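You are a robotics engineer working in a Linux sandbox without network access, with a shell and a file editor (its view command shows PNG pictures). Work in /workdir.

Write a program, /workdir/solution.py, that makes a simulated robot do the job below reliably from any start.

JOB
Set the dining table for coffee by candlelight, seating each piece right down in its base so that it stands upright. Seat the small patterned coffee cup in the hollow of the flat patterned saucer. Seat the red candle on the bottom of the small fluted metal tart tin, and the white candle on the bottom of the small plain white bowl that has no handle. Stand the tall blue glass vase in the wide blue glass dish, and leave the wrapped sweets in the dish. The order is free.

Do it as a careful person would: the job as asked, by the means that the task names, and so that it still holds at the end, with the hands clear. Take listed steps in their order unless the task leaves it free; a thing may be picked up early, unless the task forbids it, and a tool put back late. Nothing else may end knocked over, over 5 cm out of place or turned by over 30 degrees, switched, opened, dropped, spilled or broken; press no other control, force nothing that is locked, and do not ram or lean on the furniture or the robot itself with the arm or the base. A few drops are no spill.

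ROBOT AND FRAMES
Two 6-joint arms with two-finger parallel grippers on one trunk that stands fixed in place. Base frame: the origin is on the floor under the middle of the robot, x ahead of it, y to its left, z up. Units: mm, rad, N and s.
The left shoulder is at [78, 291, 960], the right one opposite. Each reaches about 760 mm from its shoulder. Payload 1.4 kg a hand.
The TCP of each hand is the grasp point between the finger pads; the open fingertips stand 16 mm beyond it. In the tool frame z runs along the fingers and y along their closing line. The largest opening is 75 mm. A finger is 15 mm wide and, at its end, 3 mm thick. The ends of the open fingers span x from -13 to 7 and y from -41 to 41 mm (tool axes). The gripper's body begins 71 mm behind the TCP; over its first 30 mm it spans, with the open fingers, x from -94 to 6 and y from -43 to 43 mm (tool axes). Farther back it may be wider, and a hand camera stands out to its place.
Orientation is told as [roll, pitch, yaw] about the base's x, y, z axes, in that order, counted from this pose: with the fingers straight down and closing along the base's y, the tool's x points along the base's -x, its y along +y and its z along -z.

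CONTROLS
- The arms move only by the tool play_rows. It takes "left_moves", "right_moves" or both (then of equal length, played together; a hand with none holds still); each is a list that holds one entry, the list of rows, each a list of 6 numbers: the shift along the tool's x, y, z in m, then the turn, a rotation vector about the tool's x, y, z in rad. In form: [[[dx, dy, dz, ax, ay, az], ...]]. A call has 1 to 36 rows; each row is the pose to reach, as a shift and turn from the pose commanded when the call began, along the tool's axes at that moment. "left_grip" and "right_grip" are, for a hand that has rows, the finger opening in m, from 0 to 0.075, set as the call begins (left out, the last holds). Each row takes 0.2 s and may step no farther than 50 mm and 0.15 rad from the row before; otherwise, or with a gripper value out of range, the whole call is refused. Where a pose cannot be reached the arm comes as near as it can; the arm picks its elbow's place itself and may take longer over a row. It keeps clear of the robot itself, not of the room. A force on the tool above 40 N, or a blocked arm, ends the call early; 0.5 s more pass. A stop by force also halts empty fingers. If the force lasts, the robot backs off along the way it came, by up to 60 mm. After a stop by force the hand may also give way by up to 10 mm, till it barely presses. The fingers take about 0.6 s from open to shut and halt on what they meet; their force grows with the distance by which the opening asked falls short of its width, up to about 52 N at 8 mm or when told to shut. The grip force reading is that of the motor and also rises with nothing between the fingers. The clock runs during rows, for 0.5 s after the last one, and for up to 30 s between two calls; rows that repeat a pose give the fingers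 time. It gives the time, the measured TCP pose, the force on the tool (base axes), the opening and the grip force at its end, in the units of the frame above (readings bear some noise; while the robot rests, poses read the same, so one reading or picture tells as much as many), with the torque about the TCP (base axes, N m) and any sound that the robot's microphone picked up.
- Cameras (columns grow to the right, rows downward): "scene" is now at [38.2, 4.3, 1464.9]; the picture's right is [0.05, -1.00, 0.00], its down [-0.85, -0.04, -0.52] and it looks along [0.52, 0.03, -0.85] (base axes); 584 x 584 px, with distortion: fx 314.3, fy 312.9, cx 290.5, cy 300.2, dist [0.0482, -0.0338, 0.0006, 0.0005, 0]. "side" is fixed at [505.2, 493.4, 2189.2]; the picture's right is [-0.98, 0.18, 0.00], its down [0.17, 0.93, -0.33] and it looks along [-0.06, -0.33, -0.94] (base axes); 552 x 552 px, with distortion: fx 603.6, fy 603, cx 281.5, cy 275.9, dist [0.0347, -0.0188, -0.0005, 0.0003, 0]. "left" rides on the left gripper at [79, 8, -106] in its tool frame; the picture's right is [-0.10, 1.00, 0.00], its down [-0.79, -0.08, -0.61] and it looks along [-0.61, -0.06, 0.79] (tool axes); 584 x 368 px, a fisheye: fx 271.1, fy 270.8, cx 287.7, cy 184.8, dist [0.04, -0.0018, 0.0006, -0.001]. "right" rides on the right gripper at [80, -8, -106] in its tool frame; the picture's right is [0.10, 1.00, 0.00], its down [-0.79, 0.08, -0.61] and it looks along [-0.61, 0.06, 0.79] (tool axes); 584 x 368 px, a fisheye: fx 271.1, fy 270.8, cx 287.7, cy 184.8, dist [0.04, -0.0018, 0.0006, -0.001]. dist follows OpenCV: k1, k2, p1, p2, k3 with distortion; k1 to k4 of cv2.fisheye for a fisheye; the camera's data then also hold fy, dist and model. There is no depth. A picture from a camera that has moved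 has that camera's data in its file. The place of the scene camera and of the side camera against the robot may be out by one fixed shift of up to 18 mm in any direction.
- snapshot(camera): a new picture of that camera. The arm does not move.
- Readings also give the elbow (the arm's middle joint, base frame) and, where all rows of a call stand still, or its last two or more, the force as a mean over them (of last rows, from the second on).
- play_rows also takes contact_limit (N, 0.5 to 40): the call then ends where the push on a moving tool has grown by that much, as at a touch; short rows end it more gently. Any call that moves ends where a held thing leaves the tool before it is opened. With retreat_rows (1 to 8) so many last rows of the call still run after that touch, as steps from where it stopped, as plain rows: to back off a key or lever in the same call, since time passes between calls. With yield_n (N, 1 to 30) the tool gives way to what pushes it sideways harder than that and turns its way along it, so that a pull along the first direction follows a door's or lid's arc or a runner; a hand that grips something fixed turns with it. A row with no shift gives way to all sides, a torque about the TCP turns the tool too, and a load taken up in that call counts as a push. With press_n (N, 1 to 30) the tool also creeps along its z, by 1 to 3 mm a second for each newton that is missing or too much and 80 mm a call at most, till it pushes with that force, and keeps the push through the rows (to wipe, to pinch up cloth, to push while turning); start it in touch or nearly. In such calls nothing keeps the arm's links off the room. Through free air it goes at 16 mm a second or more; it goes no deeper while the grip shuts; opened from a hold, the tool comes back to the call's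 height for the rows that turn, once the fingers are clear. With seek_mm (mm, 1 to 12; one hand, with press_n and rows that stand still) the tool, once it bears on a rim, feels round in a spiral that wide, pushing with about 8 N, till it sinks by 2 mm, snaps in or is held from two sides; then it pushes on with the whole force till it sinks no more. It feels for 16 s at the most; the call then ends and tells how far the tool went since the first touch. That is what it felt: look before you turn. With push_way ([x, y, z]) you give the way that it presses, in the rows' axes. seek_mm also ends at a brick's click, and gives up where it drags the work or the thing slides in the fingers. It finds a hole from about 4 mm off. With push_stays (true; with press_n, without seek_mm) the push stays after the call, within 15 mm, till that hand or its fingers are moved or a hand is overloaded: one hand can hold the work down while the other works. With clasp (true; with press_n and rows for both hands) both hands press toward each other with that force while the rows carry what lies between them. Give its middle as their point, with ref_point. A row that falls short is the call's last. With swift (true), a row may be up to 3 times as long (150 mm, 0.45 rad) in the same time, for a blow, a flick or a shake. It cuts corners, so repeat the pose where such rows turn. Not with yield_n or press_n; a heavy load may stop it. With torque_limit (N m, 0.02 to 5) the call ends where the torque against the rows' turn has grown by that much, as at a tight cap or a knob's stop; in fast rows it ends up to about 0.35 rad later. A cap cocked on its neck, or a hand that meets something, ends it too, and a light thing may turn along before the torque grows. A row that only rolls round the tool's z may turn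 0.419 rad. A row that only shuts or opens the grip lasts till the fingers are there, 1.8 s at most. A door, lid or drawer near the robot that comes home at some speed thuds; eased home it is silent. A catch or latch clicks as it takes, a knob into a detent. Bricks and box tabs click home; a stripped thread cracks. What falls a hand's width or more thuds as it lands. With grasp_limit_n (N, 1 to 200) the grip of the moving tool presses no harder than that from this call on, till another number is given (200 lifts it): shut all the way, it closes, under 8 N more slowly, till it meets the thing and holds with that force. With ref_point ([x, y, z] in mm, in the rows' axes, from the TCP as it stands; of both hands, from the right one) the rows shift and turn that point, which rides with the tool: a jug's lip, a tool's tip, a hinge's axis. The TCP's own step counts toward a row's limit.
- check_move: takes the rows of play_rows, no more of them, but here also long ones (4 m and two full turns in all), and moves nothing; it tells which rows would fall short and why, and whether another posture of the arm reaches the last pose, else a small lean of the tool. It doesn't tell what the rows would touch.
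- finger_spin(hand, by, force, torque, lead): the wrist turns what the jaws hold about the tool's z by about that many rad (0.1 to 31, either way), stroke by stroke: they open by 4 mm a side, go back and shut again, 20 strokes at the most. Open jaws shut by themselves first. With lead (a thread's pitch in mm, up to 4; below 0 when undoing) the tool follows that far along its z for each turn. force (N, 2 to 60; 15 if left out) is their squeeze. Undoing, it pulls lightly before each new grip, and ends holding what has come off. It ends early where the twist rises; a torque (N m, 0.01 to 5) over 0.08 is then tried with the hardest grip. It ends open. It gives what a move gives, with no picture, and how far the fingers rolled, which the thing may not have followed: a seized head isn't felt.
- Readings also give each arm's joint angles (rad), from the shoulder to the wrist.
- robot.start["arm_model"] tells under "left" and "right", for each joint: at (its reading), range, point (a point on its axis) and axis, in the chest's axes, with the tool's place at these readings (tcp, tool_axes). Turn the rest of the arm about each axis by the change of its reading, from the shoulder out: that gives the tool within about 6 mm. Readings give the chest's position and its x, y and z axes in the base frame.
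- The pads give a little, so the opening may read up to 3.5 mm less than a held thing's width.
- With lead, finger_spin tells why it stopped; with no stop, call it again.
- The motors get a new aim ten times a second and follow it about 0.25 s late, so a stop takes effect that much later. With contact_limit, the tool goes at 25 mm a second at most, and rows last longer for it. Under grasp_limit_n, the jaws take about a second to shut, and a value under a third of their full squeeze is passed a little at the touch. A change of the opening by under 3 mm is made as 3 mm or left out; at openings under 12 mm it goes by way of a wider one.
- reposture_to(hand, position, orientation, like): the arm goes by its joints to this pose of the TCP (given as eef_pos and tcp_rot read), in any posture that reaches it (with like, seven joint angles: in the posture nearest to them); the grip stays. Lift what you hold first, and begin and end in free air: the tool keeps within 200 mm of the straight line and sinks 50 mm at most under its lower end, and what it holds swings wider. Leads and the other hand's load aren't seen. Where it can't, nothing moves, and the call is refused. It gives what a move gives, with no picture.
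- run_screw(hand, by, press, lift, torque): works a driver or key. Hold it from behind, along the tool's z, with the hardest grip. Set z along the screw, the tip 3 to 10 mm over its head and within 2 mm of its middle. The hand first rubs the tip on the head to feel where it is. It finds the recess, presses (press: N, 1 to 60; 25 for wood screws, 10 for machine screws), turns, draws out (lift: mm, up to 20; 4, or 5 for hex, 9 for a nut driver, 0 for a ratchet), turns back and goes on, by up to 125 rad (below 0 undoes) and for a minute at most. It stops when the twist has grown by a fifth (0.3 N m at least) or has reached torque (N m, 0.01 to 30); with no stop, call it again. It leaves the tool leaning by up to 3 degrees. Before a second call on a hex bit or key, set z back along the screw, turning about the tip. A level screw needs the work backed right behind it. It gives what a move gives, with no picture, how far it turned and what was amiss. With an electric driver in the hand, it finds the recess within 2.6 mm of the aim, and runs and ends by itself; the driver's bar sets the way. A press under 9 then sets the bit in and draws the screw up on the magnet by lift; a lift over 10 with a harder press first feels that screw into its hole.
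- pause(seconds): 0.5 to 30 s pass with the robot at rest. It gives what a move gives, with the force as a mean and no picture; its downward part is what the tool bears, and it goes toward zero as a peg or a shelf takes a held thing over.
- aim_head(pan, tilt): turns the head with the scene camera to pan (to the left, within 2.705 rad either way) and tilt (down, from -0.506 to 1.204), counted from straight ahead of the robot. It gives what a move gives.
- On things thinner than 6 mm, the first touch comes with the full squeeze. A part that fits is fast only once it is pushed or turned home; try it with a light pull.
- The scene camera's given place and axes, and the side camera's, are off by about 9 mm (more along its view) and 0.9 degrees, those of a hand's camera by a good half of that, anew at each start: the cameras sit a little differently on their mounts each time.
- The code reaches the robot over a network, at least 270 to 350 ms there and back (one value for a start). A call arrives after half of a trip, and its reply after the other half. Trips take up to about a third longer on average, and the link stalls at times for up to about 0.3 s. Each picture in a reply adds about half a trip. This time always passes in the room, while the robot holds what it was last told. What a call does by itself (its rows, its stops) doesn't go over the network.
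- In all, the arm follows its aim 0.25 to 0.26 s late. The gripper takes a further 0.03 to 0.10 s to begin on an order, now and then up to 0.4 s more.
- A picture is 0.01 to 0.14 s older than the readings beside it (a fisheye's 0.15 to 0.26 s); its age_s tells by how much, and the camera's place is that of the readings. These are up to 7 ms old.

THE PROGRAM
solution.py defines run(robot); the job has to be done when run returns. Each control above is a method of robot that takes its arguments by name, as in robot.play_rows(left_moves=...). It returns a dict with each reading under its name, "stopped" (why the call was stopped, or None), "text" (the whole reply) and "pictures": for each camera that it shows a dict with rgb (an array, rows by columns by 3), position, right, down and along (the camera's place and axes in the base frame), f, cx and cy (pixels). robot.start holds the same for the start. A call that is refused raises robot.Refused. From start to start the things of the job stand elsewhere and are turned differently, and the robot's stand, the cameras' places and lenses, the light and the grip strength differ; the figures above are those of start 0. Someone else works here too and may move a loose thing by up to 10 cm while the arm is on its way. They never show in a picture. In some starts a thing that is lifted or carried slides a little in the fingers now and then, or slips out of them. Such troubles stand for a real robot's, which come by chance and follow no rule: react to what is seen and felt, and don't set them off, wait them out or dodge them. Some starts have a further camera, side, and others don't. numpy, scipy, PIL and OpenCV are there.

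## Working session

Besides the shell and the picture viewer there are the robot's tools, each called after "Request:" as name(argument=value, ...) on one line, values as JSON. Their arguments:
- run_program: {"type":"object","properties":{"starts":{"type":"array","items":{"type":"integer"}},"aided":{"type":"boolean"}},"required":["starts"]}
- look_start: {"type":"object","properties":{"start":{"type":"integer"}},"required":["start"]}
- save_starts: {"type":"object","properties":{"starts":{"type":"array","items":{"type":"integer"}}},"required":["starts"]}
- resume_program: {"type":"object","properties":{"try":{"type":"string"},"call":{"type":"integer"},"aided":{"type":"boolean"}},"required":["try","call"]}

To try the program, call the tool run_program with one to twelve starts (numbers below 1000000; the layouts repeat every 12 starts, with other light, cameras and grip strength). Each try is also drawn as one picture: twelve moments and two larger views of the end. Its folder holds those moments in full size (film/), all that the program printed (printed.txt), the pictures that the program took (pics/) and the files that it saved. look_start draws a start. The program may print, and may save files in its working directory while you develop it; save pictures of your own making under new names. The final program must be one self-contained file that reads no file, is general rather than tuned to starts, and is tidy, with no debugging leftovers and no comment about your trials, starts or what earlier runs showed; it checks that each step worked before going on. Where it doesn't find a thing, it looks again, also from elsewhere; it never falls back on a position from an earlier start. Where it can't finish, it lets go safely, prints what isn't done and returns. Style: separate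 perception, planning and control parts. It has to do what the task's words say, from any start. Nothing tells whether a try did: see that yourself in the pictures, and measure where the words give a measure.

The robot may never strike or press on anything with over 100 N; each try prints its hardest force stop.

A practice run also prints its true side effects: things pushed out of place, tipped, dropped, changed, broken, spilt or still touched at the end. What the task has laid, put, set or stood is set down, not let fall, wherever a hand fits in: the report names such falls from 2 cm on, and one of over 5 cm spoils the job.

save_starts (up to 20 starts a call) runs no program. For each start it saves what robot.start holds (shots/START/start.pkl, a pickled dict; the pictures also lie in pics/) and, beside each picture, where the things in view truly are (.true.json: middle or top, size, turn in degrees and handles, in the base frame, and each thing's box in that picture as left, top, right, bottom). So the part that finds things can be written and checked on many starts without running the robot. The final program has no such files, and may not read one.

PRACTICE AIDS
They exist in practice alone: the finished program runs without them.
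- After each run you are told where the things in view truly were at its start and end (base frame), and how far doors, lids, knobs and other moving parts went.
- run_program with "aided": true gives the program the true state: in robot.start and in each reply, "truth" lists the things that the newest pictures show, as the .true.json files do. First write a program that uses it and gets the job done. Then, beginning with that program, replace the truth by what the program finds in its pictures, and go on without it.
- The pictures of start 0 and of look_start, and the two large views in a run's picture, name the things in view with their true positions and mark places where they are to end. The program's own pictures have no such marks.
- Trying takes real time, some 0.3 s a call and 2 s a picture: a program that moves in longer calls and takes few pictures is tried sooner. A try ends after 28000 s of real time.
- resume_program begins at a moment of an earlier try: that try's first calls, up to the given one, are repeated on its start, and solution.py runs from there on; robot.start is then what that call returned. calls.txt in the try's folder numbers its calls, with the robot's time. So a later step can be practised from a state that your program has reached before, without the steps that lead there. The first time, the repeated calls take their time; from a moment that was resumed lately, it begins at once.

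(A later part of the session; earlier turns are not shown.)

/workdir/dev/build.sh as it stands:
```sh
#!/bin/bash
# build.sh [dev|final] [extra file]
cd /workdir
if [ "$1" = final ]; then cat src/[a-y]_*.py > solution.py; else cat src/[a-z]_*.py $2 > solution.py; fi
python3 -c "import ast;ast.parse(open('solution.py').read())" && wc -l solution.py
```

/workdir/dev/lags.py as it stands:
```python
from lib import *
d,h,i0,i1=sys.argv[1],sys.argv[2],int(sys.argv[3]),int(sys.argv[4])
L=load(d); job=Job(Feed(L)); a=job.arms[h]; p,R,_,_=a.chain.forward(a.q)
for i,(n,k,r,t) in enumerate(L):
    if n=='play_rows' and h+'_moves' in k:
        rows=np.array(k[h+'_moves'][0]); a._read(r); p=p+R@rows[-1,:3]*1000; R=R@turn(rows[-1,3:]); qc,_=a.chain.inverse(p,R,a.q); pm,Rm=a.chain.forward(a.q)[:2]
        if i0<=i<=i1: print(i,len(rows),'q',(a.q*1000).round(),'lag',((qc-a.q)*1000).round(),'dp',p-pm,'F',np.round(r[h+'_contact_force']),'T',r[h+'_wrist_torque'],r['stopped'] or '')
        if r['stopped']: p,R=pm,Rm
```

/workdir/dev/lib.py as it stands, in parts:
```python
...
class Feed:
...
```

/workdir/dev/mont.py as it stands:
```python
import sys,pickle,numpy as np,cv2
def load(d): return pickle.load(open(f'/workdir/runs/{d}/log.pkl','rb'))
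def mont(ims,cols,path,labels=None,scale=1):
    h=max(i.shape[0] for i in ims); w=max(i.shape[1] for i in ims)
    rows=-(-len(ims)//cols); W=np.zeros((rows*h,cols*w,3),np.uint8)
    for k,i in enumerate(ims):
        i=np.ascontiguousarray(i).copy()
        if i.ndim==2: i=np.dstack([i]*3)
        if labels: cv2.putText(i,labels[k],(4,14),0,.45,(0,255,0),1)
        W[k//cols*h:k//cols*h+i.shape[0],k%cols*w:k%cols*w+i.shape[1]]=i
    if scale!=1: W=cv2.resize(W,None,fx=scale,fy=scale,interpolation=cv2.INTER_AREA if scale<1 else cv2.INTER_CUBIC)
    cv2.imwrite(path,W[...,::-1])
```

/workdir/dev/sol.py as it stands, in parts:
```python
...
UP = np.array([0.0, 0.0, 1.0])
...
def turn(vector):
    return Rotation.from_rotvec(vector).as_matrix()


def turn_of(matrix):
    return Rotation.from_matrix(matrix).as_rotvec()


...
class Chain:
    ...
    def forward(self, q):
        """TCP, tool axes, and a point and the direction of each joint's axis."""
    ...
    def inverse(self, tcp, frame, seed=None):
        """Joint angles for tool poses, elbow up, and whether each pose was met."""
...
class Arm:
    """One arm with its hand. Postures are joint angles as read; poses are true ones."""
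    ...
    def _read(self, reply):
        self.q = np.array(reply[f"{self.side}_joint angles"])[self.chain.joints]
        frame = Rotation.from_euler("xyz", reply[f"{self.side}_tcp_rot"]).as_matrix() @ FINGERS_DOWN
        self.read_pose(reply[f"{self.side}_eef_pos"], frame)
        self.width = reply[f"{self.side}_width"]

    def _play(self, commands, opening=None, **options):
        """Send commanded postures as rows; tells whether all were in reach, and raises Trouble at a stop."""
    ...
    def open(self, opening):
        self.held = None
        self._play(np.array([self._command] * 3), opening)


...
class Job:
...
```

View /workdir/view/a.png

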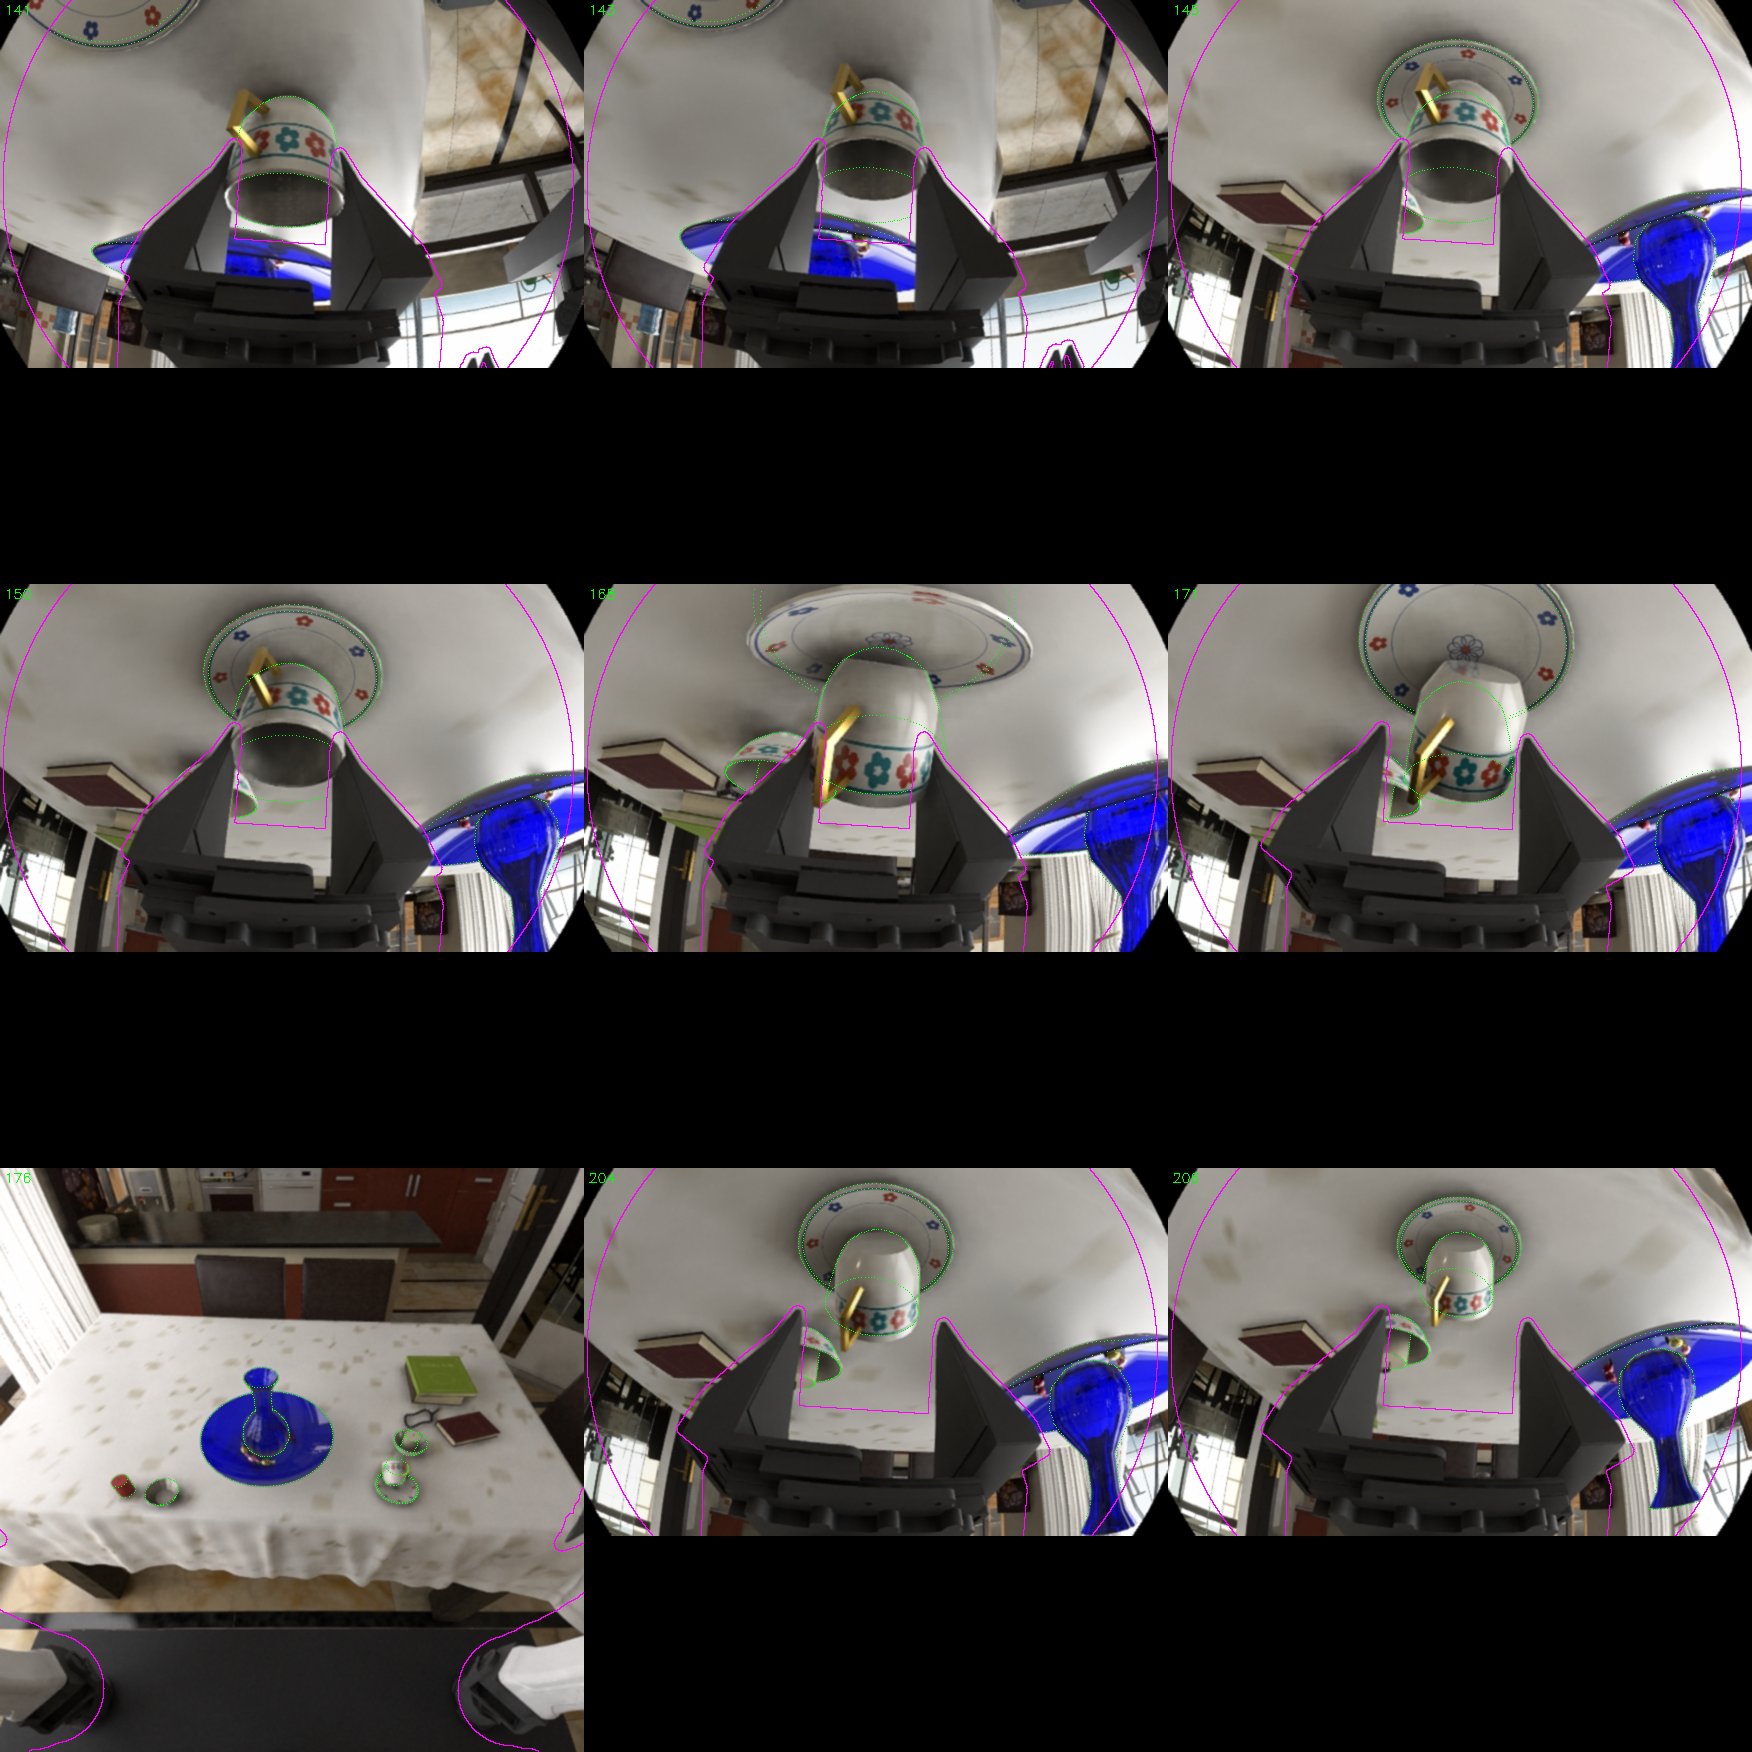

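```bash
cd /workdir/dev && cat ../runs/005_start1/printed.txt; python3 lags.py 005_start1 left 20 60 | cut -c1-260; python3 - <<'E'
from lib import *
L=load('005_start1')
c=0
for i,(n,k,r,t) in enumerate(L):
    if r.get('stopped') and c<2: c+=1; print(i,t,r['text'][:1500])
print([ (i,r['stopped'][:40]) for i,(n,k,r,t) in enumerate(L) if r.get('stopped')])
E
```

```text
vase: it is no longer where it was
vase: the left arm stopped: stopped in row 5 (left hand): the arm was blocked; the commanded pose is now the measured one
vase: the left arm stopped: stopped in row 5 (left hand): the arm was blocked; the commanded pose is now the measured one
red candle: its place is out of reach
red candle: its place is out of reach
red candle: its place is out of reach
vase: the left arm stopped: stopped in row 5 (left hand): the arm was blocked; the commanded pose is now the measured one
vase: the left arm stopped: stopped in row 5 (left hand): the arm was blocked; the commanded pose is now the measured one
vase: the left arm stopped: stopped in row 19 (left hand): the arm was blocked; the commanded pose is now the measured one
white candle: no hand can take it to its base
white candle: no hand can take it to its base
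red candle: its place is out of reach
red candle: its place is out of reach
red candle: its place is out of reach
white candle: no hand can take it to its base
white candle: no hand can take it to its base
white candle: no hand can take it to its base
The vase is NOT seated in the dish.
The red candle is NOT seated in the tin.
The white candle is NOT seated in the bowl.
The cup is seated in the saucer.
calls 285 cpu 92
20 6 q [  -8.  639. 1651. -698. 1589.   -8.] lag [  1.  13. -11.   8.   4.  -0.] dp [ 2.   0.2 -4.8] F [-7. -1.  0.] T [-0.04, -0.05, -0.02] 
22 12 q [ -11.  889. 1245. -542. 1592.   -4.] lag [ -2.  15. -10.   9.   3.   4.] dp [ 1.3  1.6 -7.7] F [-7.  1.  0.] T [0.03, -0.04, 0.01] 
23 3 q [  -8.  896. 1243. -537. 1592.   -4.] lag [ 0. 10. 12.  3.  3.  4.] dp [ -1.6   0.2 -13.8] F [ 0. -1.  2.] T [-0.04, 0.02, -0.02] 
24 3 q [  -9.  893. 1246. -537. 1595.   -4.] lag [ -2. -11.  13.  -9.  -0.   5.] dp [-1.6  1.1  3.6] F [ 5.  1. -0.] T [-0.02, 0.05, -0.01] 
26 3 q [ -11.  893. 1255. -546. 1593.   -4.] lag [ -1. -17.   7.  -8.  -1.  -3.] dp [-1.2  0.6  9.7] F [ 5. -1. -1.] T [0.01, 0.03, 0.03] 
27 3 q [  -8.  890. 1251. -553. 1595.   -4.] lag [ -1. -16. -11.  -1.  -4.  -3.] dp [ 0.7  0.1 16.7] F [ 0.  0. -2.] T [0.02, 0.05, -0.01] 
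29 8 q [  -8.  889. 1246. -551. 1596.   -4.] lag [ -1. -16.  -6.  -2.  -5.  -3.] dp [ 0.1  0.1 14.4] F [2. 0. 0.] T [-0.05, -0.1, -0.03] 
31 5 q [ -11.  873. 1212. -443. 1591.   -2.] lag [  2. -32. -21. -22.  -0.  -4.] dp [ 1.7 -1.3 37.6] F [ 9.  1. -3.] T [0.03, -0.16, 0.06] 
32 5 q [  -9.  875. 1213. -439. 1594.   -3.] lag [  1. -51. -33. -73.   2.  -4.] dp [ 3.   0.1 68.1] F [-1. -0. -0.] T [-0.03, 0.05, -0.05] stopped in row 5 (left hand): the arm was blocked; the commanded pose is now the measured one
33 3 q [ -10.  875. 1213. -439. 1590.   -3.] lag [ 1.  0. -0.  0.  4.  0.] dp [ 0.  -0.2 -0. ] F [ 2. -0. -0.] T [-0.01, 0.06, 0.05] 
34 14 q [  -9.  615. 1669. -634. 1594.   -3.] lag [ -0. -21.  14.  -4.  -0.  -0.] dp [-3.  -0.   7.3] F [ 5. -1. -0.] T [-0.03, 0.09, 0.01] 
35 20 q [-759.  -49. 1607. 1307. 1611.  -81.] lag [ 1.  6. -8.  8. 14. -2.] dp [-1.5  1.4  0.4] F [-3. -4. -5.] T [0.02, -0.07, 0.1] 
37 21 q [  -9.  153. 2279. -844. 1613.   18.] lag [  1.  16. -13.  -4.  -7.  -5.] dp [ 3.9 -1.4 -1. ] F [-3.  1.  2.] T [-0.05, 0.09, 0.05] 
39 7 q [ -12.  425. 1969. -810. 1590.   -2.] lag [  2.  16. -16.  13.  -8.  -7.] dp [ 3.2 -2.  -4.7] F [-8.  0.  1.] T [-0.06, -0.02, 0.07] 
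41 6 q [ -10.  637. 1659. -707. 1590.   -5.] lag [  1.  19. -17.  16.   1.  -6.] dp [ 2.8 -0.1 -8. ] F [-7. -0.  1.] T [-0.01, -0.08, 0.01] 
43 12 q [ -12.  887. 1253. -547. 1587.   -9.] lag [  2.  19. -12.  14.   4.  -1.] dp [  1.5  -0.9 -10.7] F [-7. -0. -0.] T [-0.03, -0.07, 0.0] 
45 8 q [ -12.  890. 1241. -537. 1585.   -9.] lag [ 2. 16. -1.  3.  6. -1.] dp [  0.4  -0.5 -11.4] F [-4. -0.  2.] T [-0.02, 0.07, -0.01] 
47 5 q [ -11.  871. 1210. -431. 1589.   -7.] lag [  0. -27. -27. -14.   1.  -3.] dp [ 2.3  0.2 35. ] F [-1.  0. -6.] T [-0.05, -0.11, 0.06] 
48 5 q [ -15.  875. 1202. -416. 1580.   -7.] lag [ -5. -46. -31. -84.  -4.  -4.] dp [ 3.9  2.8 66.5] F [ 1.  1. -1.] T [-0.02, 0.04, -0.07] stopped in row 5 (left hand): the arm was blocked; the commanded pose is now the measured one
49 3 q [ -15.  875. 1202. -416. 1583.   -7.] lag [-0. -0.  0. -0. -2. -0.] dp [ 0.  -0.1 -0. ] F [2. 0. 1.] T [0.02, 0.08, -0.02] 
50 14 q [ -19.  593. 1673. -610. 1579.   -7.] lag [ 0. -8.  4. -9. -1. -0.] dp [-0.4 -0.3  5.5] F [ 6.  1. -1.] T [-0.02, 0.06, 0.04] 
51 20 q [-744.  -42. 1612. 1309. 1614.  -73.] lag [  3.  11. -10.  10.  12.   1.] dp [-0.6  1.1 -0. ] F [-2. -3. -4.] T [0.0, -0.07, 0.06] 
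53 14 q [-294.  447. 1548.  445. 1571.   11.] lag [  1.  17. -15.   0.  -6.  -7.] dp [ 3.6 -0.3 -2.8] F [-5. -1. -1.] T [0.03, 0.04, 0.07] 
55 5 q [-304.  597. 1473.  369. 1584.  -12.] lag [ -1.  24. -26.  11.   7.  -2.] dp [ 2.7  2.5 -4.5] F [-8. -2.  0.] T [-0.08, 0.02, 0.02] 
57 7 q [-302.  688. 1518.  266. 1589.  -12.] lag [ 4. 24. -6.  5. 10.  8.] dp [ -1.6  -1.4 -10.7] F [ 1. -0.  3.] T [-0.04, 0.02, -0.05] 
58 4 q [-301.  703. 1470.  269. 1596.   -8.] lag [ 2. 10. -1. -1.  4.  6.] dp [-0.2 -1.  -4.9] F [-4. -1.  0.] T [0.0, 0.02, -0.05] 
59 3 q [-302.  699. 1479.  267. 1593.   -9.] lag [  1. -14.  10.  -4.  -7.  -4.] dp [-0.4 -1.5  4. ] F [ 6.  1. -1.] T [0.01, 0.02, 0.05] 
60 3 q [-301.  688. 1496.  259. 1588.  -10.] lag [  3. -12.   4.   1.  -2.  -3.] dp [ 0.5 -1.6  4.8] F [ 5.  1. -0.] T [-0.03, 0.03, 0.03] 
32 _run_module_as_main>_run_code>carry>pick>reach>follow><genexpr> time_s: 67.5
left_eef_pos: [761.0, 310.0, 997.5]
left_tcp_rot: [0.06, -1.492, -0.028]
left_contact_force: [-0.6, -0.2, -0.3]
left_wrist_torque: [-0.03, 0.05, -0.05]
left_width: 43.9
left_grip_force: 45.5
left_joint angles: [-0.009, 0.874, 0.0, 1.215, -0.44, 1.593, -0.003]
left_elbow: [282.0, 302.0, 1128.9]
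right_eef_pos: [257.2, -466.1, 1024.4]
right_tcp_rot: [-0.014, 0.003, -0.004]
right_contact_force: [0.3, -0.8, 0.2]
right_wrist_torque: [0.03, 0.01, 0.01]
right_width: 75.0
right_grip_force: 0.0
right_joint angles: [-0.595, 0.086, 0.0, 1.559, 1.491, 1.585, -0.593]
right_elbow: [95.1, -324.2, 1223.0]
left joints allow a turn about the tool's z of: [1.92, -1.92]
chest position: [-0.2, -0.0, 960.1]
chest axes: [[1.0, 0.0, 0.0], [0.0, 1.0, 0.0], [0.0, 0.0, 1.0]]
head pan, tilt: [0.0, 0.902]
stops so far: 1
stopped in row 5 (left hand): the arm was blocked; the commanded pose is now the measured one
48 _run_module_as_main>_run_code>carry>pick>reach>follow><genexpr> time_s: 103.9
left_eef_pos: [761.0, 312.3, 997.3]
left_tcp_rot: [0.087, -1.48, -0.063]
left_contact_force: [0.7, 0.7, -0.8]
left_wrist_torque: [-0.02, 0.04, -0.07]
left_width: 43.9
left_grip_force: 45.3
left_joint angles: [-0.014, 0.874, 0.0, 1.204, -0.417, 1.581, -0.007]
left_elbow: [282.1, 303.1, 1129.9]
right_eef_pos: [257.2, -466.0, 1024.4]
right_tcp_rot: [-0.014, 0.002, -0.004]
right_contact_force: [-1.3, 0.5, 0.9]
right_wrist_torque: [-0.01, 0.0, -0.02]
right_width: 75.0
right_grip_force: 0.0
right_joint angles: [-0.595, 0.086, 0.0, 1.559, 1.491, 1.585, -0.592]
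right_elbow: [95.1, -324.2, 1223.0]
left joints allow a turn about the tool's z of: [1.92, -1.92]
chest position: [-0.2, -0.0, 960.1]
chest axes: [[1.0, 0.0, 0.0], [0.0, 1.0, 0.0], [0.0, 0.0, 1.0]]
head pan, tilt: [0.0, 0.902]
stops so far: 2
stopped in row 5 (left hand): the arm was blocked; the commanded pose is now the measured one
[(32, 'stopped in row 5 (left hand): the arm wa'), (48, 'stopped in row 5 (left hand): the arm wa'), (182, 'stopped in row 5 (left hand): the arm wa'), (201, 'stopped in row 5 (left hand): the arm wa'), (225, 'stopped in row 19 (left hand): the arm w')]
```

```bash
cd /workdir/dev && python3 lags.py 005_start0 left 10 50 | cut -c1-260; timeout 500 python3 replay.py 005_start0 300 50 15 17 22 24 33 42 >/dev/null 2>&1
```

```text
10 6 q [ -95.  332. 2158. -811. 1872.    1.] lag [ -4.   9. -13.  10.  -3.  -4.] dp [ 2.3  1.7 -1.3] F [-7. -1.  0.] T [-0.02, -0.09, 0.05] 
12 9 q [-134.  532. 1883. -739. 1835.   -1.] lag [-4. 14. -6. -8. -5. -8.] dp [ 1.6  2.5 -3.6] F [-5. -1.  1.] T [-0.06, -0.06, 0.07] 
13 3 q [-135.  541. 1896. -758. 1836.   -6.] lag [-4.  9.  8. -8. -5. -5.] dp [-1.3  1.6 -6.6] F [1. 0. 2.] T [-0.02, 0.07, 0.02] 
14 3 q [-135.  538. 1891. -766. 1836.   -5.] lag [ -3. -18.  -8.  -1.  -5.   2.] dp [ 1.3  1.2 13.9] F [ 0. -1. -2.] T [0.02, 0.0, -0.01] 
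16 8 q [-136.  535. 1891. -764. 1831.   -6.] lag [ -2. -14.  -9.  -3.  -0.   3.] dp [ 1.3  1.5 12.6] F [ 2. -0. -0.] T [0.05, -0.1, 0.05] 
18 5 q [-136.  501. 1868. -641. 1829.    3.] lag [ -3. -35. -20. -41.   2.  -6.] dp [ 4.9  2.8 38. ] F [ 0. -0. -6.] T [0.03, -0.18, 0.05] 
19 5 q [-136.  497. 1866. -635. 1832.   -4.] lag [ -4. -48. -29. -92.  -1.  -6.] dp [ 8.   3.6 61.5] F [ 0.  0. -4.] T [-0.06, -0.07, 0.0] 
20 5 q [-137.  487. 1863. -637. 1830.   -9.] lag [  -4.  -46.  -32. -103.    1.   -1.] dp [ 8.1  3.6 64.9] F [ 6.  1. -7.] T [-0.06, 0.0, -0.07] 
21 4 q [-138.  486. 1862. -645. 1829.   -5.] lag [  -2.  -46.  -35. -102.    1.    3.] dp [ 8.2  2.4 65.7] F [-1. -0. -6.] T [0.0, 0.1, -0.04] 
23 26 q [ 412.  515. 1620. -397. 1595.  -26.] lag [  2. -14. -40. -83. -10.  -4.] dp [ 8.2 -6.3 46.8] F [-6.  3. -6.] T [-0.09, -0.04, 0.03] 
26 4 q [ 414.  521. 1555. -323. 1584.  -28.] lag [  2. -17. -33. -88.  -3.  -4.] dp [ 7.5 -4.9 46.8] F [-6.  3. -5.] T [-0.05, -0.11, 0.04] 
29 8 q [ 414.  620. 1614. -484. 1585.  -29.] lag [   2.   -8.  -11. -105.    6.   -3.] dp [ 8.3 -3.9 34.7] F [-3.  1. -0.] T [0.04, 0.15, -0.01] 
30 4 q [ 415.  632. 1618. -522. 1592.  -23.] lag [  1. -14. -15. -96.   4.   0.] dp [ 7.6 -3.4 38.4] F [-1.  0. -1.] T [0.06, 0.11, 0.02] 
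31 3 q [ 413.  629. 1616. -521. 1588.  -27.] lag [ -1. -46. -37. -99.  -3.  -6.] dp [ 8.2 -2.9 69.6] F [ 0.  0. -7.] T [0.0, -0.01, 0.04] 
32 3 q [ 416.  630. 1614. -525. 1600.  -29.] lag [ -0. -48. -36. -99.  -4.  -3.] dp [ 7.4 -3.6 70. ] F [ 1. -1. -6.] T [0.0, 0.07, -0.01] 
35 3 q [ 413.  630. 1622. -537. 1590.  -29.] lag [  -2.  -48.  -14. -104.   -5.   -5.] dp [ 5.3 -1.7 61. ] F [ 6. -3. -5.] T [0.03, 0.05, -0.03] 
36 3 q [ 412.  628. 1621. -537. 1582.  -32.] lag [  -1.  -48.  -37. -103.    3.   -3.] dp [ 7.9 -2.3 71.9] F [ 0.  0. -7.] T [0.0, 0.04, 0.06] 
37 3 q [ 416.  627. 1616. -539. 1589.  -29.] lag [  -2.  -48.  -33. -102.    1.   -1.] dp [ 7.2 -1.6 69.5] F [-1.  0. -7.] T [0.01, -0.04, -0.05] 
40 9 q [ 415.  651. 1650. -632. 1591.  -28.] lag [ -3.  -6.  -6. -85.   0.  -7.] dp [ 5.9 -0.4 26.9] F [ 0.  1. -0.] T [0.02, 0.11, -0.06] 
41 3 q [ 415.  650. 1648. -629. 1589.  -29.] lag [ -0. -29. -22. -56.   0.  -1.] dp [ 5.1 -1.8 41.7] F [-1.  0. -3.] T [-0.09, -0.13, 0.04] 
44 3 q [ 414.  648. 1647. -667. 1588.  -29.] lag [  0. -27. -21. -19.   2.  -2.] dp [ 2.7 -0.9 31.1] F [ 0.  0. -4.] T [0.05, 0.13, -0.03] 
45 10 q [ 415.  402. 1933. -835. 1593.  -27.] lag [ -1. -16.   4.  -5.  -4.  -4.] dp [-1.7  1.   8.3] F [ 1. -1. -1.] T [-0.01, 0.04, 0.03] 
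47 10 q [ 415.  232. 2188. -741. 1586.  -31.] lag [ -1. -17.   7.  11.  -3.  -2.] dp [-2.7  1.3  2.7] F [ 3. -2. -2.] T [-0.02, -0.01, 0.01] 
49 3 q [ 416.  230. 2189. -739. 1586.  -31.] lag [ -1. -15.   6.   9.  -3.  -2.] dp [-2.2  1.2  2.7] F [ 4. -2. -0.] T [-0.03, -0.05, 0.02] 
50 22 q [-765.  -47. 1676. 1348. 1570. -107.] lag [ -6.   8. -15.   3.   5.  -7.] dp [0.2 3.7 1.7] F [-1. -4. -3.] T [0.03, -0.01, 0.04] 
```

View /workdir/view/a.png

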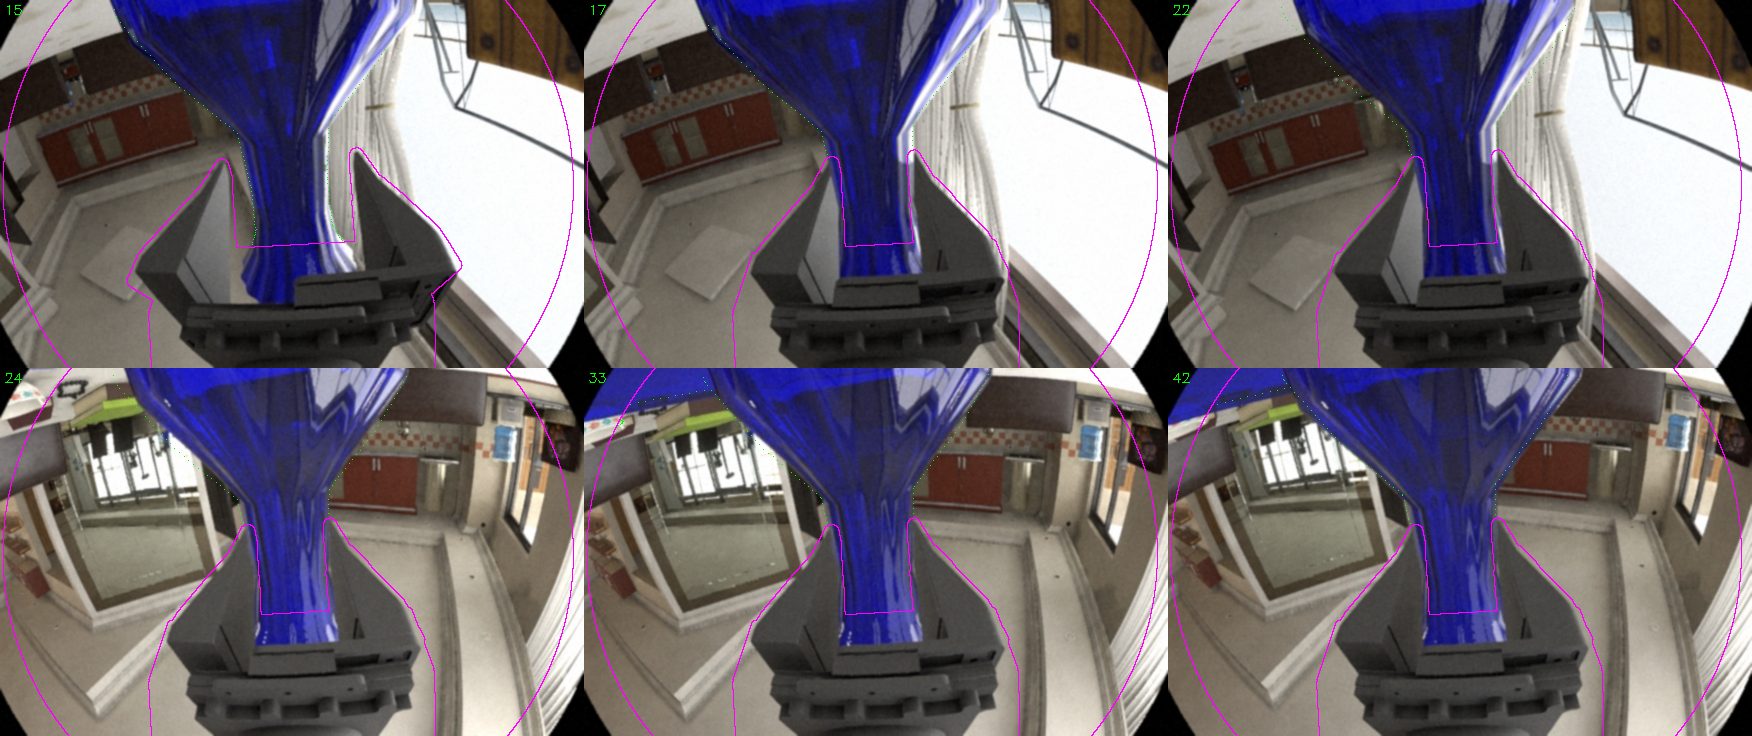

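```bash
cd /workdir/dev && python3 lags.py 005_start1 left 176 185 | cut -c1-200;  python3 lags.py 005_start1 left 196 203 | cut -c1-200; python3 lags.py 005_start1 left 214 230 | cut -c1-200; python3 - <<'E'
from lib import *
L=load('005_start1')
for i in list(range(28,35))+list(range(216,229)):
    n,k,r,t=L[i]
    v=[(x['centre'],x.get('tilt')) for x in r.get('truth',[]) if 'vase' in x['name']]
    print(i,n,r.get('time_s'),r.get('left_eef_pos'),v, np.round(np.array(k['left_moves'][0])[[0,-1]]*1000).tolist() if 'left_moves' in k else '')
E
```

```text
176 3 q [ -10.  885. 1252. -539. 1591.   -3.] lag [ 3. 18.  4. -4.  3. -1.] dp [  0.2  -1.6 -13.4] F [-2.  0.  1.] T [0.0, -0.04, -0.01] 
178 8 q [ -12.  887. 1253. -544. 1589.   -3.] lag [ 4. 17.  3.  1.  5. -1.] dp [  0.1  -2.2 -12.8] F [-2.  0.  1.] T [-0.03, 0.07, -0.02] 
180 5 q [ -11.  880. 1202. -432. 1589.   -2.] lag [  3. -23.  -8. -20.   4.  -2.] dp [ 0.9 -1.2 24.2] F [-2.  1. -3.] T [-0.04, -0.13, -0.05] 
181 5 q [ -12.  868. 1225. -449. 1590.   -2.] lag [  0. -38.  -7. -55.  -3.   4.] dp [ 1.3 -0.8 42.3] F [ 5.  0. -4.] T [0.01, -0.13, 0.01] 
182 5 q [ -11.  871. 1228. -449. 1589.   -2.] lag [ -1. -49. -31. -69.  -4.   4.] dp [ 3.1 -0.2 65. ] F [-1.  1. -1.] T [0.0, 0.12, -0.03] stopped in row 5 (left hand): the arm was blocked; the comman
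183 3 q [ -11.  871. 1228. -449. 1589.   -2.] lag [ 0. -0.  0. -0.  0. -0.] dp [ 0.  -0.1 -0. ] F [ 1. -1.  0.] T [0.02, 0.07, 0.0] 
184 14 q [  -9.  607. 1674. -638. 1591.   -1.] lag [ -2. -14.  10. -12.  -2.  -0.] dp [-1.7  0.9  6.7] F [ 5.  0. -1.] T [0.01, 0.07, 0.01] 
185 20 q [-740.  -38. 1601. 1322. 1617.  -71.] lag [ 3.  9. -8.  6. 11.  1.] dp [-0.1  1.3 -0.1] F [-3. -4. -5.] T [0.02, -0.12, 0.08] 
196 8 q [ -12.  886. 1249. -542. 1589.    8.] lag [ 0. 16. -3.  4. -1.  4.] dp [  0.8  -0.6 -10.5] F [-4. -0.  1.] T [0.03, 0.04, 0.0] 
198 5 q [ -15.  879. 1196. -424. 1586.    8.] lag [  1. -27. -13. -23.   1.   4.] dp [ 1.3 -0.9 30.2] F [-1.  0. -4.] T [0.0, -0.11, 0.04] 
199 5 q [ -14.  863. 1227. -442. 1586.    8.] lag [ -1. -37.  -8. -52.   1.   3.] dp [ 1.3  0.8 40.9] F [ 9. -1. -4.] T [-0.03, 0.05, 0.0] 
200 5 q [ -14.  860. 1220. -424. 1585.    8.] lag [ -0. -39. -32. -77.   2.   4.] dp [ 4.2  0.4 60.3] F [-4. -0. -7.] T [0.0, -0.17, 0.0] 
201 5 q [ -14.  863. 1212. -400. 1587.    8.] lag [  -1.  -45.  -36. -111.    1.    4.] dp [ 5.5  0.5 74.7] F [-1.  0. -1.] T [0.03, 0.0, -0.01] stopped in row 5 (left hand): the arm was blocked; the 
202 3 q [ -14.  863. 1212. -400. 1586.    8.] lag [ 1. -0.  0.  0.  1. -0.] dp [ 0.  -0.3  0. ] F [-1. -0. -1.] T [0.04, 0.08, 0.02] 
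203 14 q [ -13.  590. 1668. -624. 1587.    9.] lag [  2. -13.   1.  13.   3.  -1.] dp [-1.6 -0.6  4.8] F [ 8. -1. -1.] T [-0.01, 0.04, 0.01] 
215 12 q [ -11.  862. 1309. -580. 1593.   -3.] lag [ 1. 16. -9. 30. -1. -5.] dp [  0.2  -0.3 -13.6] F [-12.  -0.   1.] T [0.0, -0.09, -0.05] 
216 3 q [ -12.  860. 1296. -553. 1592.   -7.] lag [ 1. -2. -6. 14. -5. -1.] dp [ 0.1 -1.3  0.6] F [-3. -0. -2.] T [-0.02, -0.04, -0.02] 
218 8 q [ -13.  859. 1293. -548. 1586.   -7.] lag [ 1. -1. -3.  9.  0. -1.] dp [-0.  -0.9  0.3] F [-2. -1. -0.] T [-0.04, -0.11, 0.0] 
220 5 q [ -14.  849. 1256. -449. 1585.   -5.] lag [  0. -20. -27.   7.  -1.  -2.] dp [ 2.  -0.1 24.5] F [ 1. -0. -2.] T [-0.03, -0.16, 0.03] 
221 5 q [ -15.  848. 1252. -441. 1585.   -5.] lag [ -2. -26. -32. -26.  -0.  -4.] dp [ 3.8  1.6 39.5] F [ 0. -0. -4.] T [-0.02, -0.19, 0.02] 
222 5 q [ -15.  847. 1246. -427. 1585.   -4.] lag [ -1. -29. -29. -51.   0.  -4.] dp [ 4.4  0.9 45.6] F [-2.  0. -5.] T [-0.03, -0.18, 0.08] 
223 5 q [ -15.  846. 1255. -442. 1585.   -4.] lag [  0. -34.  -9. -49.   0.  -4.] dp [ 1.7 -0.1 38.8] F [ 3. -0. -3.] T [-0.05, -0.2, 0.01] 
225 19 q [ 386.  504. 1638. -328. 1663.  -41.] lag [  26.  -63.  -46. -130.  -85.   67.] dp [ -2.5 -34.8  89.6] F [ 1.  0. -2.] T [0.02, -0.17, -0.01] stopped in row 19 (left hand): the arm was blocke
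226 3 q [ 384.  504. 1638. -366. 1648.  -34.] lag [ 2.  0. -0. 38. 14. -7.] dp [-3.   2.8 -8.6] F [ 0.  0. -1.] T [0.11, 0.14, 0.07] 
227 11 q [ 402.  249. 1992. -562. 1646.  -21.] lag [  4. -12.  -7.  79.  19.  -4.] dp [-5.1  3.1 -8.3] F [ 5. -1. -1.] T [0.04, 0.06, 0.01] 
228 21 q [-732.  -30. 1622. 1331. 1634.  -94.] lag [  35.   12. -140.  133.  118.   31.] dp [-10.9   2.1  33.6] F [-3. -2. -8.] T [-0.01, -0.1, 0.06] 
28 snapshot None None [([772.0, 314.0, 931.0], 0)] 
29 play_rows 62.7 [763.5, 309.8, 998.8] [([772.0, 314.0, 931.0], 0)] [[0.0, 0.0, 0.0, 0.0, 0.0, 0.0], [0.0, 0.0, 0.0, 0.0, 0.0, 0.0]]
30 snapshot None None [([772.0, 314.0, 931.0], 0)] 
31 play_rows 65.2 [761.3, 311.1, 1000.1] [([772.0, 313.0, 931.0], 0)] [[-2.0, 0.0, 0.0, 0.0, 7.0, 0.0], [-24.0, 0.0, -0.0, 0.0, 7.0, 0.0]]
32 play_rows 67.5 [761.0, 310.0, 997.5] [([771.0, 313.0, 931.0], 0)] [[-6.0, 0.0, 1.0, -0.0, -22.0, -0.0], [-28.0, 0.0, 1.0, -5.0, -74.0, -2.0]]
33 play_rows 69.2 [761.0, 310.2, 997.5] [([772.0, 314.0, 931.0], 0)] [[0.0, 0.0, 0.0, 0.0, 0.0, 0.0], [0.0, 0.0, 0.0, 0.0, 0.0, 0.0]]
34 play_rows 72.9 [692.6, 309.6, 997.7] [([772.0, 314.0, 931.0], 0)] [[-6.0, 0.0, -3.0, 0.0, -11.0, -0.0], [-2.0, 2.0, -72.0, 0.0, -10.0, -0.0]]
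216 play_rows 440.1 [755.8, 312.3, 995.5] [([765.0, 314.0, 931.0], 0)] [[-14.0, 1.0, -1.0, -1.0, -21.0, -0.0], [-16.0, -0.0, -1.0, 5.0, -19.0, -0.0]]
217 snapshot None None [([765.0, 314.0, 931.0], 0)] 
218 play_rows 444.4 [755.9, 311.9, 995.8] [([765.0, 314.0, 931.0], 0)] [[0.0, 0.0, 0.0, 0.0, 0.0, 0.0], [0.0, 0.0, 0.0, 0.0, 0.0, 0.0]]
219 snapshot None None [([765.0, 314.0, 931.0], 0)] 
220 play_rows 447.2 [754.9, 312.2, 996.8] [([765.0, 314.0, 931.0], 0)] [[-3.0, 0.0, 0.0, 0.0, 8.0, 0.0], [-25.0, 1.0, 0.0, 0.0, 8.0, 0.0]]
221 play_rows 449.1 [754.8, 312.8, 997.8] [([765.0, 314.0, 931.0], 0)] [[6.0, -0.0, 1.0, 0.0, 3.0, 0.0], [-16.0, 2.0, 1.0, -4.0, -42.0, -0.0]]
222 play_rows 451.0 [754.7, 313.0, 997.9] [([765.0, 314.0, 931.0], 0)] [[14.0, -1.0, 0.0, 1.0, 29.0, 0.0], [-6.0, -0.0, 0.0, 0.0, -17.0, -0.0]]
223 play_rows 452.8 [754.5, 312.8, 997.8] [([765.0, 314.0, 931.0], 0)] [[16.0, -1.0, -1.0, 2.0, 39.0, 0.0], [7.0, -1.0, -3.0, 2.0, 10.0, -0.0]]
224 snapshot None None [([765.0, 314.0, 931.0], 0)] 
225 play_rows 459.3 [629.3, 87.0, 1008.6] [([637.0, 98.0, 945.0], 8)] [[18.0, -7.0, -3.0, 18.0, 44.0, -0.0], [-64.0, -256.0, -137.0, 434.0, 11.0, -33.0]]
226 play_rows 461.0 [632.3, 84.2, 1017.2] [([638.0, 104.0, 934.0], 7)] [[0.0, 0.0, 0.0, 0.0, 0.0, 0.0], [0.0, 0.0, 0.0, 0.0, 0.0, 0.0]]
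227 play_rows 464.0 [569.3, 97.9, 1041.1] [([604.0, 109.0, 936.0], 14)] [[-21.0, 2.0, -4.0, -6.0, -76.0, -6.0], [-8.0, -5.0, -70.0, 16.0, -77.0, -18.0]]
228 play_rows 469.6 [248.9, 489.7, 1035.2] [([256.0, 504.0, 928.0], 10)] [[15.0, 15.0, -10.0, -32.0, 81.0, -9.0], [47.0, 270.0, -430.0, -863.0, 1207.0, -626.0]]
```

```bash
cd /workdir/dev && python3 - <<'E'
from lib import *
L=load('005_start1'); s=L[0][2]
keep={k:s[k] for k in ('arm_model','chest position','chest axes')}
job=Job(Feed(L)); a=job.arms['left']; p,R,_,_=a.chain.forward(a.q)
for i,(n,k,r,t) in enumerate(L[:30]):
    if n=='play_rows' and 'left_moves' in k:
        rows=np.array(k['left_moves'][0]); a._read(r); p=p+R@rows[-1,:3]*1000; R=R@turn(rows[-1,3:]); qc,_=a.chain.inverse(p,R,a.q)
import json
open('x_block.py','w').write('KEEP=%r\nQC=%r\n'%(json.loads(json.dumps(keep,default=lambda o:o.tolist())),qc.tolist())+'''
def DEV(robot):
    np.set_printoptions(precision=1,suppress=True,linewidth=200)
    robot.start={**robot.start,**KEEP}
    a=Arm(robot,'left'); a._command=np.array(QC); q0=a.q.copy(); p0,R0=a.chain.forward(q0)[:2]
    def at(dz): return a.chain.inverse(p0+dz*UP,R0,q0)[0]
    def go(tag,cmds):
        cmds=np.array(cmds)
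        try: a._play(cmds); st=''
        except Trouble as e: st=str(e)[22:70]; a._command=a.q.copy()
        r=robot.log[-1][2]; pm,Rm=a.chain.forward(a.q)[:2]
        v=[(x['centre'],x.get('tilt')) for x in r.get('truth',[]) if 'vase' in x['name']]
        print(tag,len(cmds),'t',r['time_s'],'moved',pm-p0,'pitch',np.degrees(turn_of(Rm@R0.T)),'lag',((cmds[-1]-a.q)*1000).round(),'dp %.1f'%np.linalg.norm(a.chain.forward(cmds[-1])[0]-pm),'F',r['left_contact_force'],st)
        return not st
    def ramp(q,n): return np.linspace(a._command,q,n+1)[1:]
    U=np.array([0,-48,-38,-105,0,0])/1000; D=np.array([0,-12,-12,-100,0,0])/1000; N=np.array([0,10,10,10,0,0])/1000
    ok=go('fast lift',np.vstack([ramp(at(0)+U,3),[at(8)+U,at(16)+U,at(25)+U]]))
    if ok:
        go('hold',[a._command]*10)
        go('slow up',[at(25+i)+U for i in range(1,11)])
        go('more up',[at(35+5*i)+U for i in range(1,6)])
        go('down',[at(60-5*i)+D for i in range(1,9)])
        go('hold',[a._command]*5)
        go('up again',ramp(at(25)+U,8))
        go('down',[at(25-3*i)+D for i in range(1,9)])
        go('unload',ramp(at(0)+N,5))
    go('slow ramp',ramp(at(0)+1.2*U,30))
    go('unload',ramp(at(0)+N,5))
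    go('half',ramp(at(0)+0.7*U,3))
    go('hold',[a._command]*10)
    go('rest',ramp(at(12)+U,3))
    go('hold',[a._command]*10)
    go('down',[at(12-3*i)+D for i in range(1,5)])
    go('unload',ramp(at(0)+N,5))
''')
E
./build.sh dev dev/x_block.py
```

```text
1739 solution.py
```

Request:
resume_program(try="005_start1", call=29)

```text
start 1: the program ran to its end; ended at 88 s after 9 calls; force stops 0; side effects: blue vase is still touched; picture: runs/006_start1/film.png
truly, at the start (base frame, mm): votive candle middle [420.0, -479.0, 839.0], turned -171.0 degrees; grounds cup top [646.0, -195.0, 825.0], turned 169.0 degrees; coffee cup middle [483.0, -234.0, 843.0], turned 124.0 degrees; coffee saucer top [522.0, -368.0, 822.0], turned -79.0 degrees; votive candle middle [577.0, 460.0, 839.0], turned -27.0 degrees; tart tin top [531.0, 334.0, 820.0], turned 78.0 degrees; blue glass vase middle [681.0, 333.0, 931.0], turned 148.0 degrees; blue dish top [640.0, 50.0, 822.0], turned -90.0 degrees; coffee saucer middle [522.0, -368.0, 825.0], turned -79.0 degrees; wrapped sweet middle [571.0, 52.0, 829.0], turned -92.0 degrees; wrapped sweet middle [584.0, 90.0, 829.0], turned -126.0 degrees; tart tin middle [531.0, 334.0, 830.0], turned 78.0 degrees; wrapped sweet middle [616.0, 115.0, 829.0], turned -160.0 degrees; blue glass dish middle [640.0, 50.0, 846.0], turned -90.0 degrees
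truly, at the end (base frame, mm): votive candle middle [420.0, -479.0, 839.0], turned -171.0 degrees; grounds cup top [646.0, -195.0, 825.0], turned 169.0 degrees; coffee cup middle [483.0, -234.0, 843.0], turned 124.0 degrees; coffee saucer top [522.0, -368.0, 822.0], turned -79.0 degrees; votive candle middle [577.0, 460.0, 839.0], turned -27.0 degrees; tart tin top [531.0, 334.0, 820.0], turned 78.0 degrees; blue glass vase middle [771.0, 313.0, 932.0], turned 149.0 degrees; blue dish top [640.0, 50.0, 822.0], turned -90.0 degrees; wrapped sweet middle [675.0, 110.0, 829.0], turned 150.0 degrees; tart tin middle [531.0, 334.0, 830.0], turned 78.0 degrees; wrapped sweet middle [616.0, 115.0, 829.0], turned -160.0 degrees; blue glass dish middle [640.0, 50.0, 846.0], turned -90.0 degrees; wrapped sweet middle [584.0, 90.0, 829.0], turned -126.0 degrees; wrapped sweet middle [700.0, 15.0, 829.0], turned 60.0 degrees; coffee saucer middle [522.0, -368.0, 825.0], turned -79.0 degrees; wrapped sweet middle [571.0, 52.0, 829.0], turned -92.0 degrees
fast lift 6 t 65.3 moved [-2.5  0.4  1.4] pitch [-0.   3.7 -0.1] lag [   1.  -62.  -46. -147.    3.    0.] dp 100.6 F [-1.6, 0.2, -0.7] stopped in row 6 (left hand): the arm was blocke
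slow ramp 30 t 72.6 moved [0.4 0.2 2.4] pitch [0.  0.1 0. ] lag [   0.  -56.  -37. -138.    0.    0.] dp 89.9 F [1.5, -0.1, -1.0] stopped in row 30 (left hand): the arm was block
unload 5 t 74.5 moved [1.2 0.1 1.4] pitch [-0.  -0.4 -0.1] lag [ 1.  6. 16. 15.  2. -0.] dp 15.6 F [0.0, 0.7, 1.1] 
half 3 t 75.9 moved [ 1.2  1.3 14.9] pitch [ 0.  -3.4  0.1] lag [  2. -28. -35. -11.   1.   0.] dp 38.8 F [14.5, 0.0, -5.8] 
hold 10 t 79.3 moved [-1.   0.7 -1.1] pitch [ 0.  -0.7 -0. ] lag [  1. -33. -45. -44.   1.   0.] dp 54.9 F [-1.7, 0.1, -1.0] stopped in row 10 (left hand): the arm was block
rest 3 t 81.2 moved [-2.6  0.8 -0.3] pitch [-0.   1.5  0. ] lag [   2.  -51.  -58. -109.    1.   -0.] dp 89.3 F [0.4, -0.1, -1.1] stopped in row 3 (left hand): the arm was blocke
hold 10 t 84.0 moved [-2.6  0.8 -0.4] pitch [-0.   1.5  0. ] lag [ 0. -0. -0.  0.  0. -0.] dp 0.1 F [0.8, 0.1, -0.6] 
down 4 t 85.7 moved [ 2.2  0.2 12.4] pitch [ 0.  -2.7 -0. ] lag [  0. -12.  -9. -55.   0.  -0.] dp 25.9 F [1.7, 0.2, -2.3] 
unload 5 t 87.5 moved [ 2.   0.5 -2.2] pitch [-0.1 -0.7 -0. ] lag [ 1. -3. 14. 30.  1. -2.] dp 12.3 F [-2.7, 0.2, -1.0] 
calls 10 cpu 0
```

```bash
cd /workdir/dev && python3 - <<'E'
s=open('x_block.py').read()
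s=s[:s.index("    ok=go('fast lift'")]+'''    M=np.array([0,-22,-18,-95,0,0])/1000
    ok=go('lift+relax',np.vstack([ramp(at(0)+U,4),[at(8)+U,at(16)+U,at(25)+U,at(30)+U,at(30)+U,at(30)+U,at(22)+M,at(22)+M]]))
    if ok:
        go('hold',[a._command]*10)
        qa=a.q.copy()
        for f in (.4,.6,.8,1,1.1,1.2,1.3):
            if not go('raise %s'%f,ramp(qa+M+f*(U-M),2)): break
        else:
            go('hold',[a._command]*10)
            go('up',ramp(at(55)+U,5))
            go('hold',[a._command]*10)
        go('down',[at(25-3*i)+D for i in range(1,9)])
    go('unload',ramp(at(0)+N,5))
    for f in (.5,.6,.7,.8,.9,1,1.1,1.2):
        if not go('ramp %s'%f,ramp(at(0)+f*U,3)): break
    go('unload',ramp(at(0)+N,5))
'''
open('x_block.py','w').write(s)
E
./build.sh dev dev/x_block.py
```

```text
1737 solution.py
```

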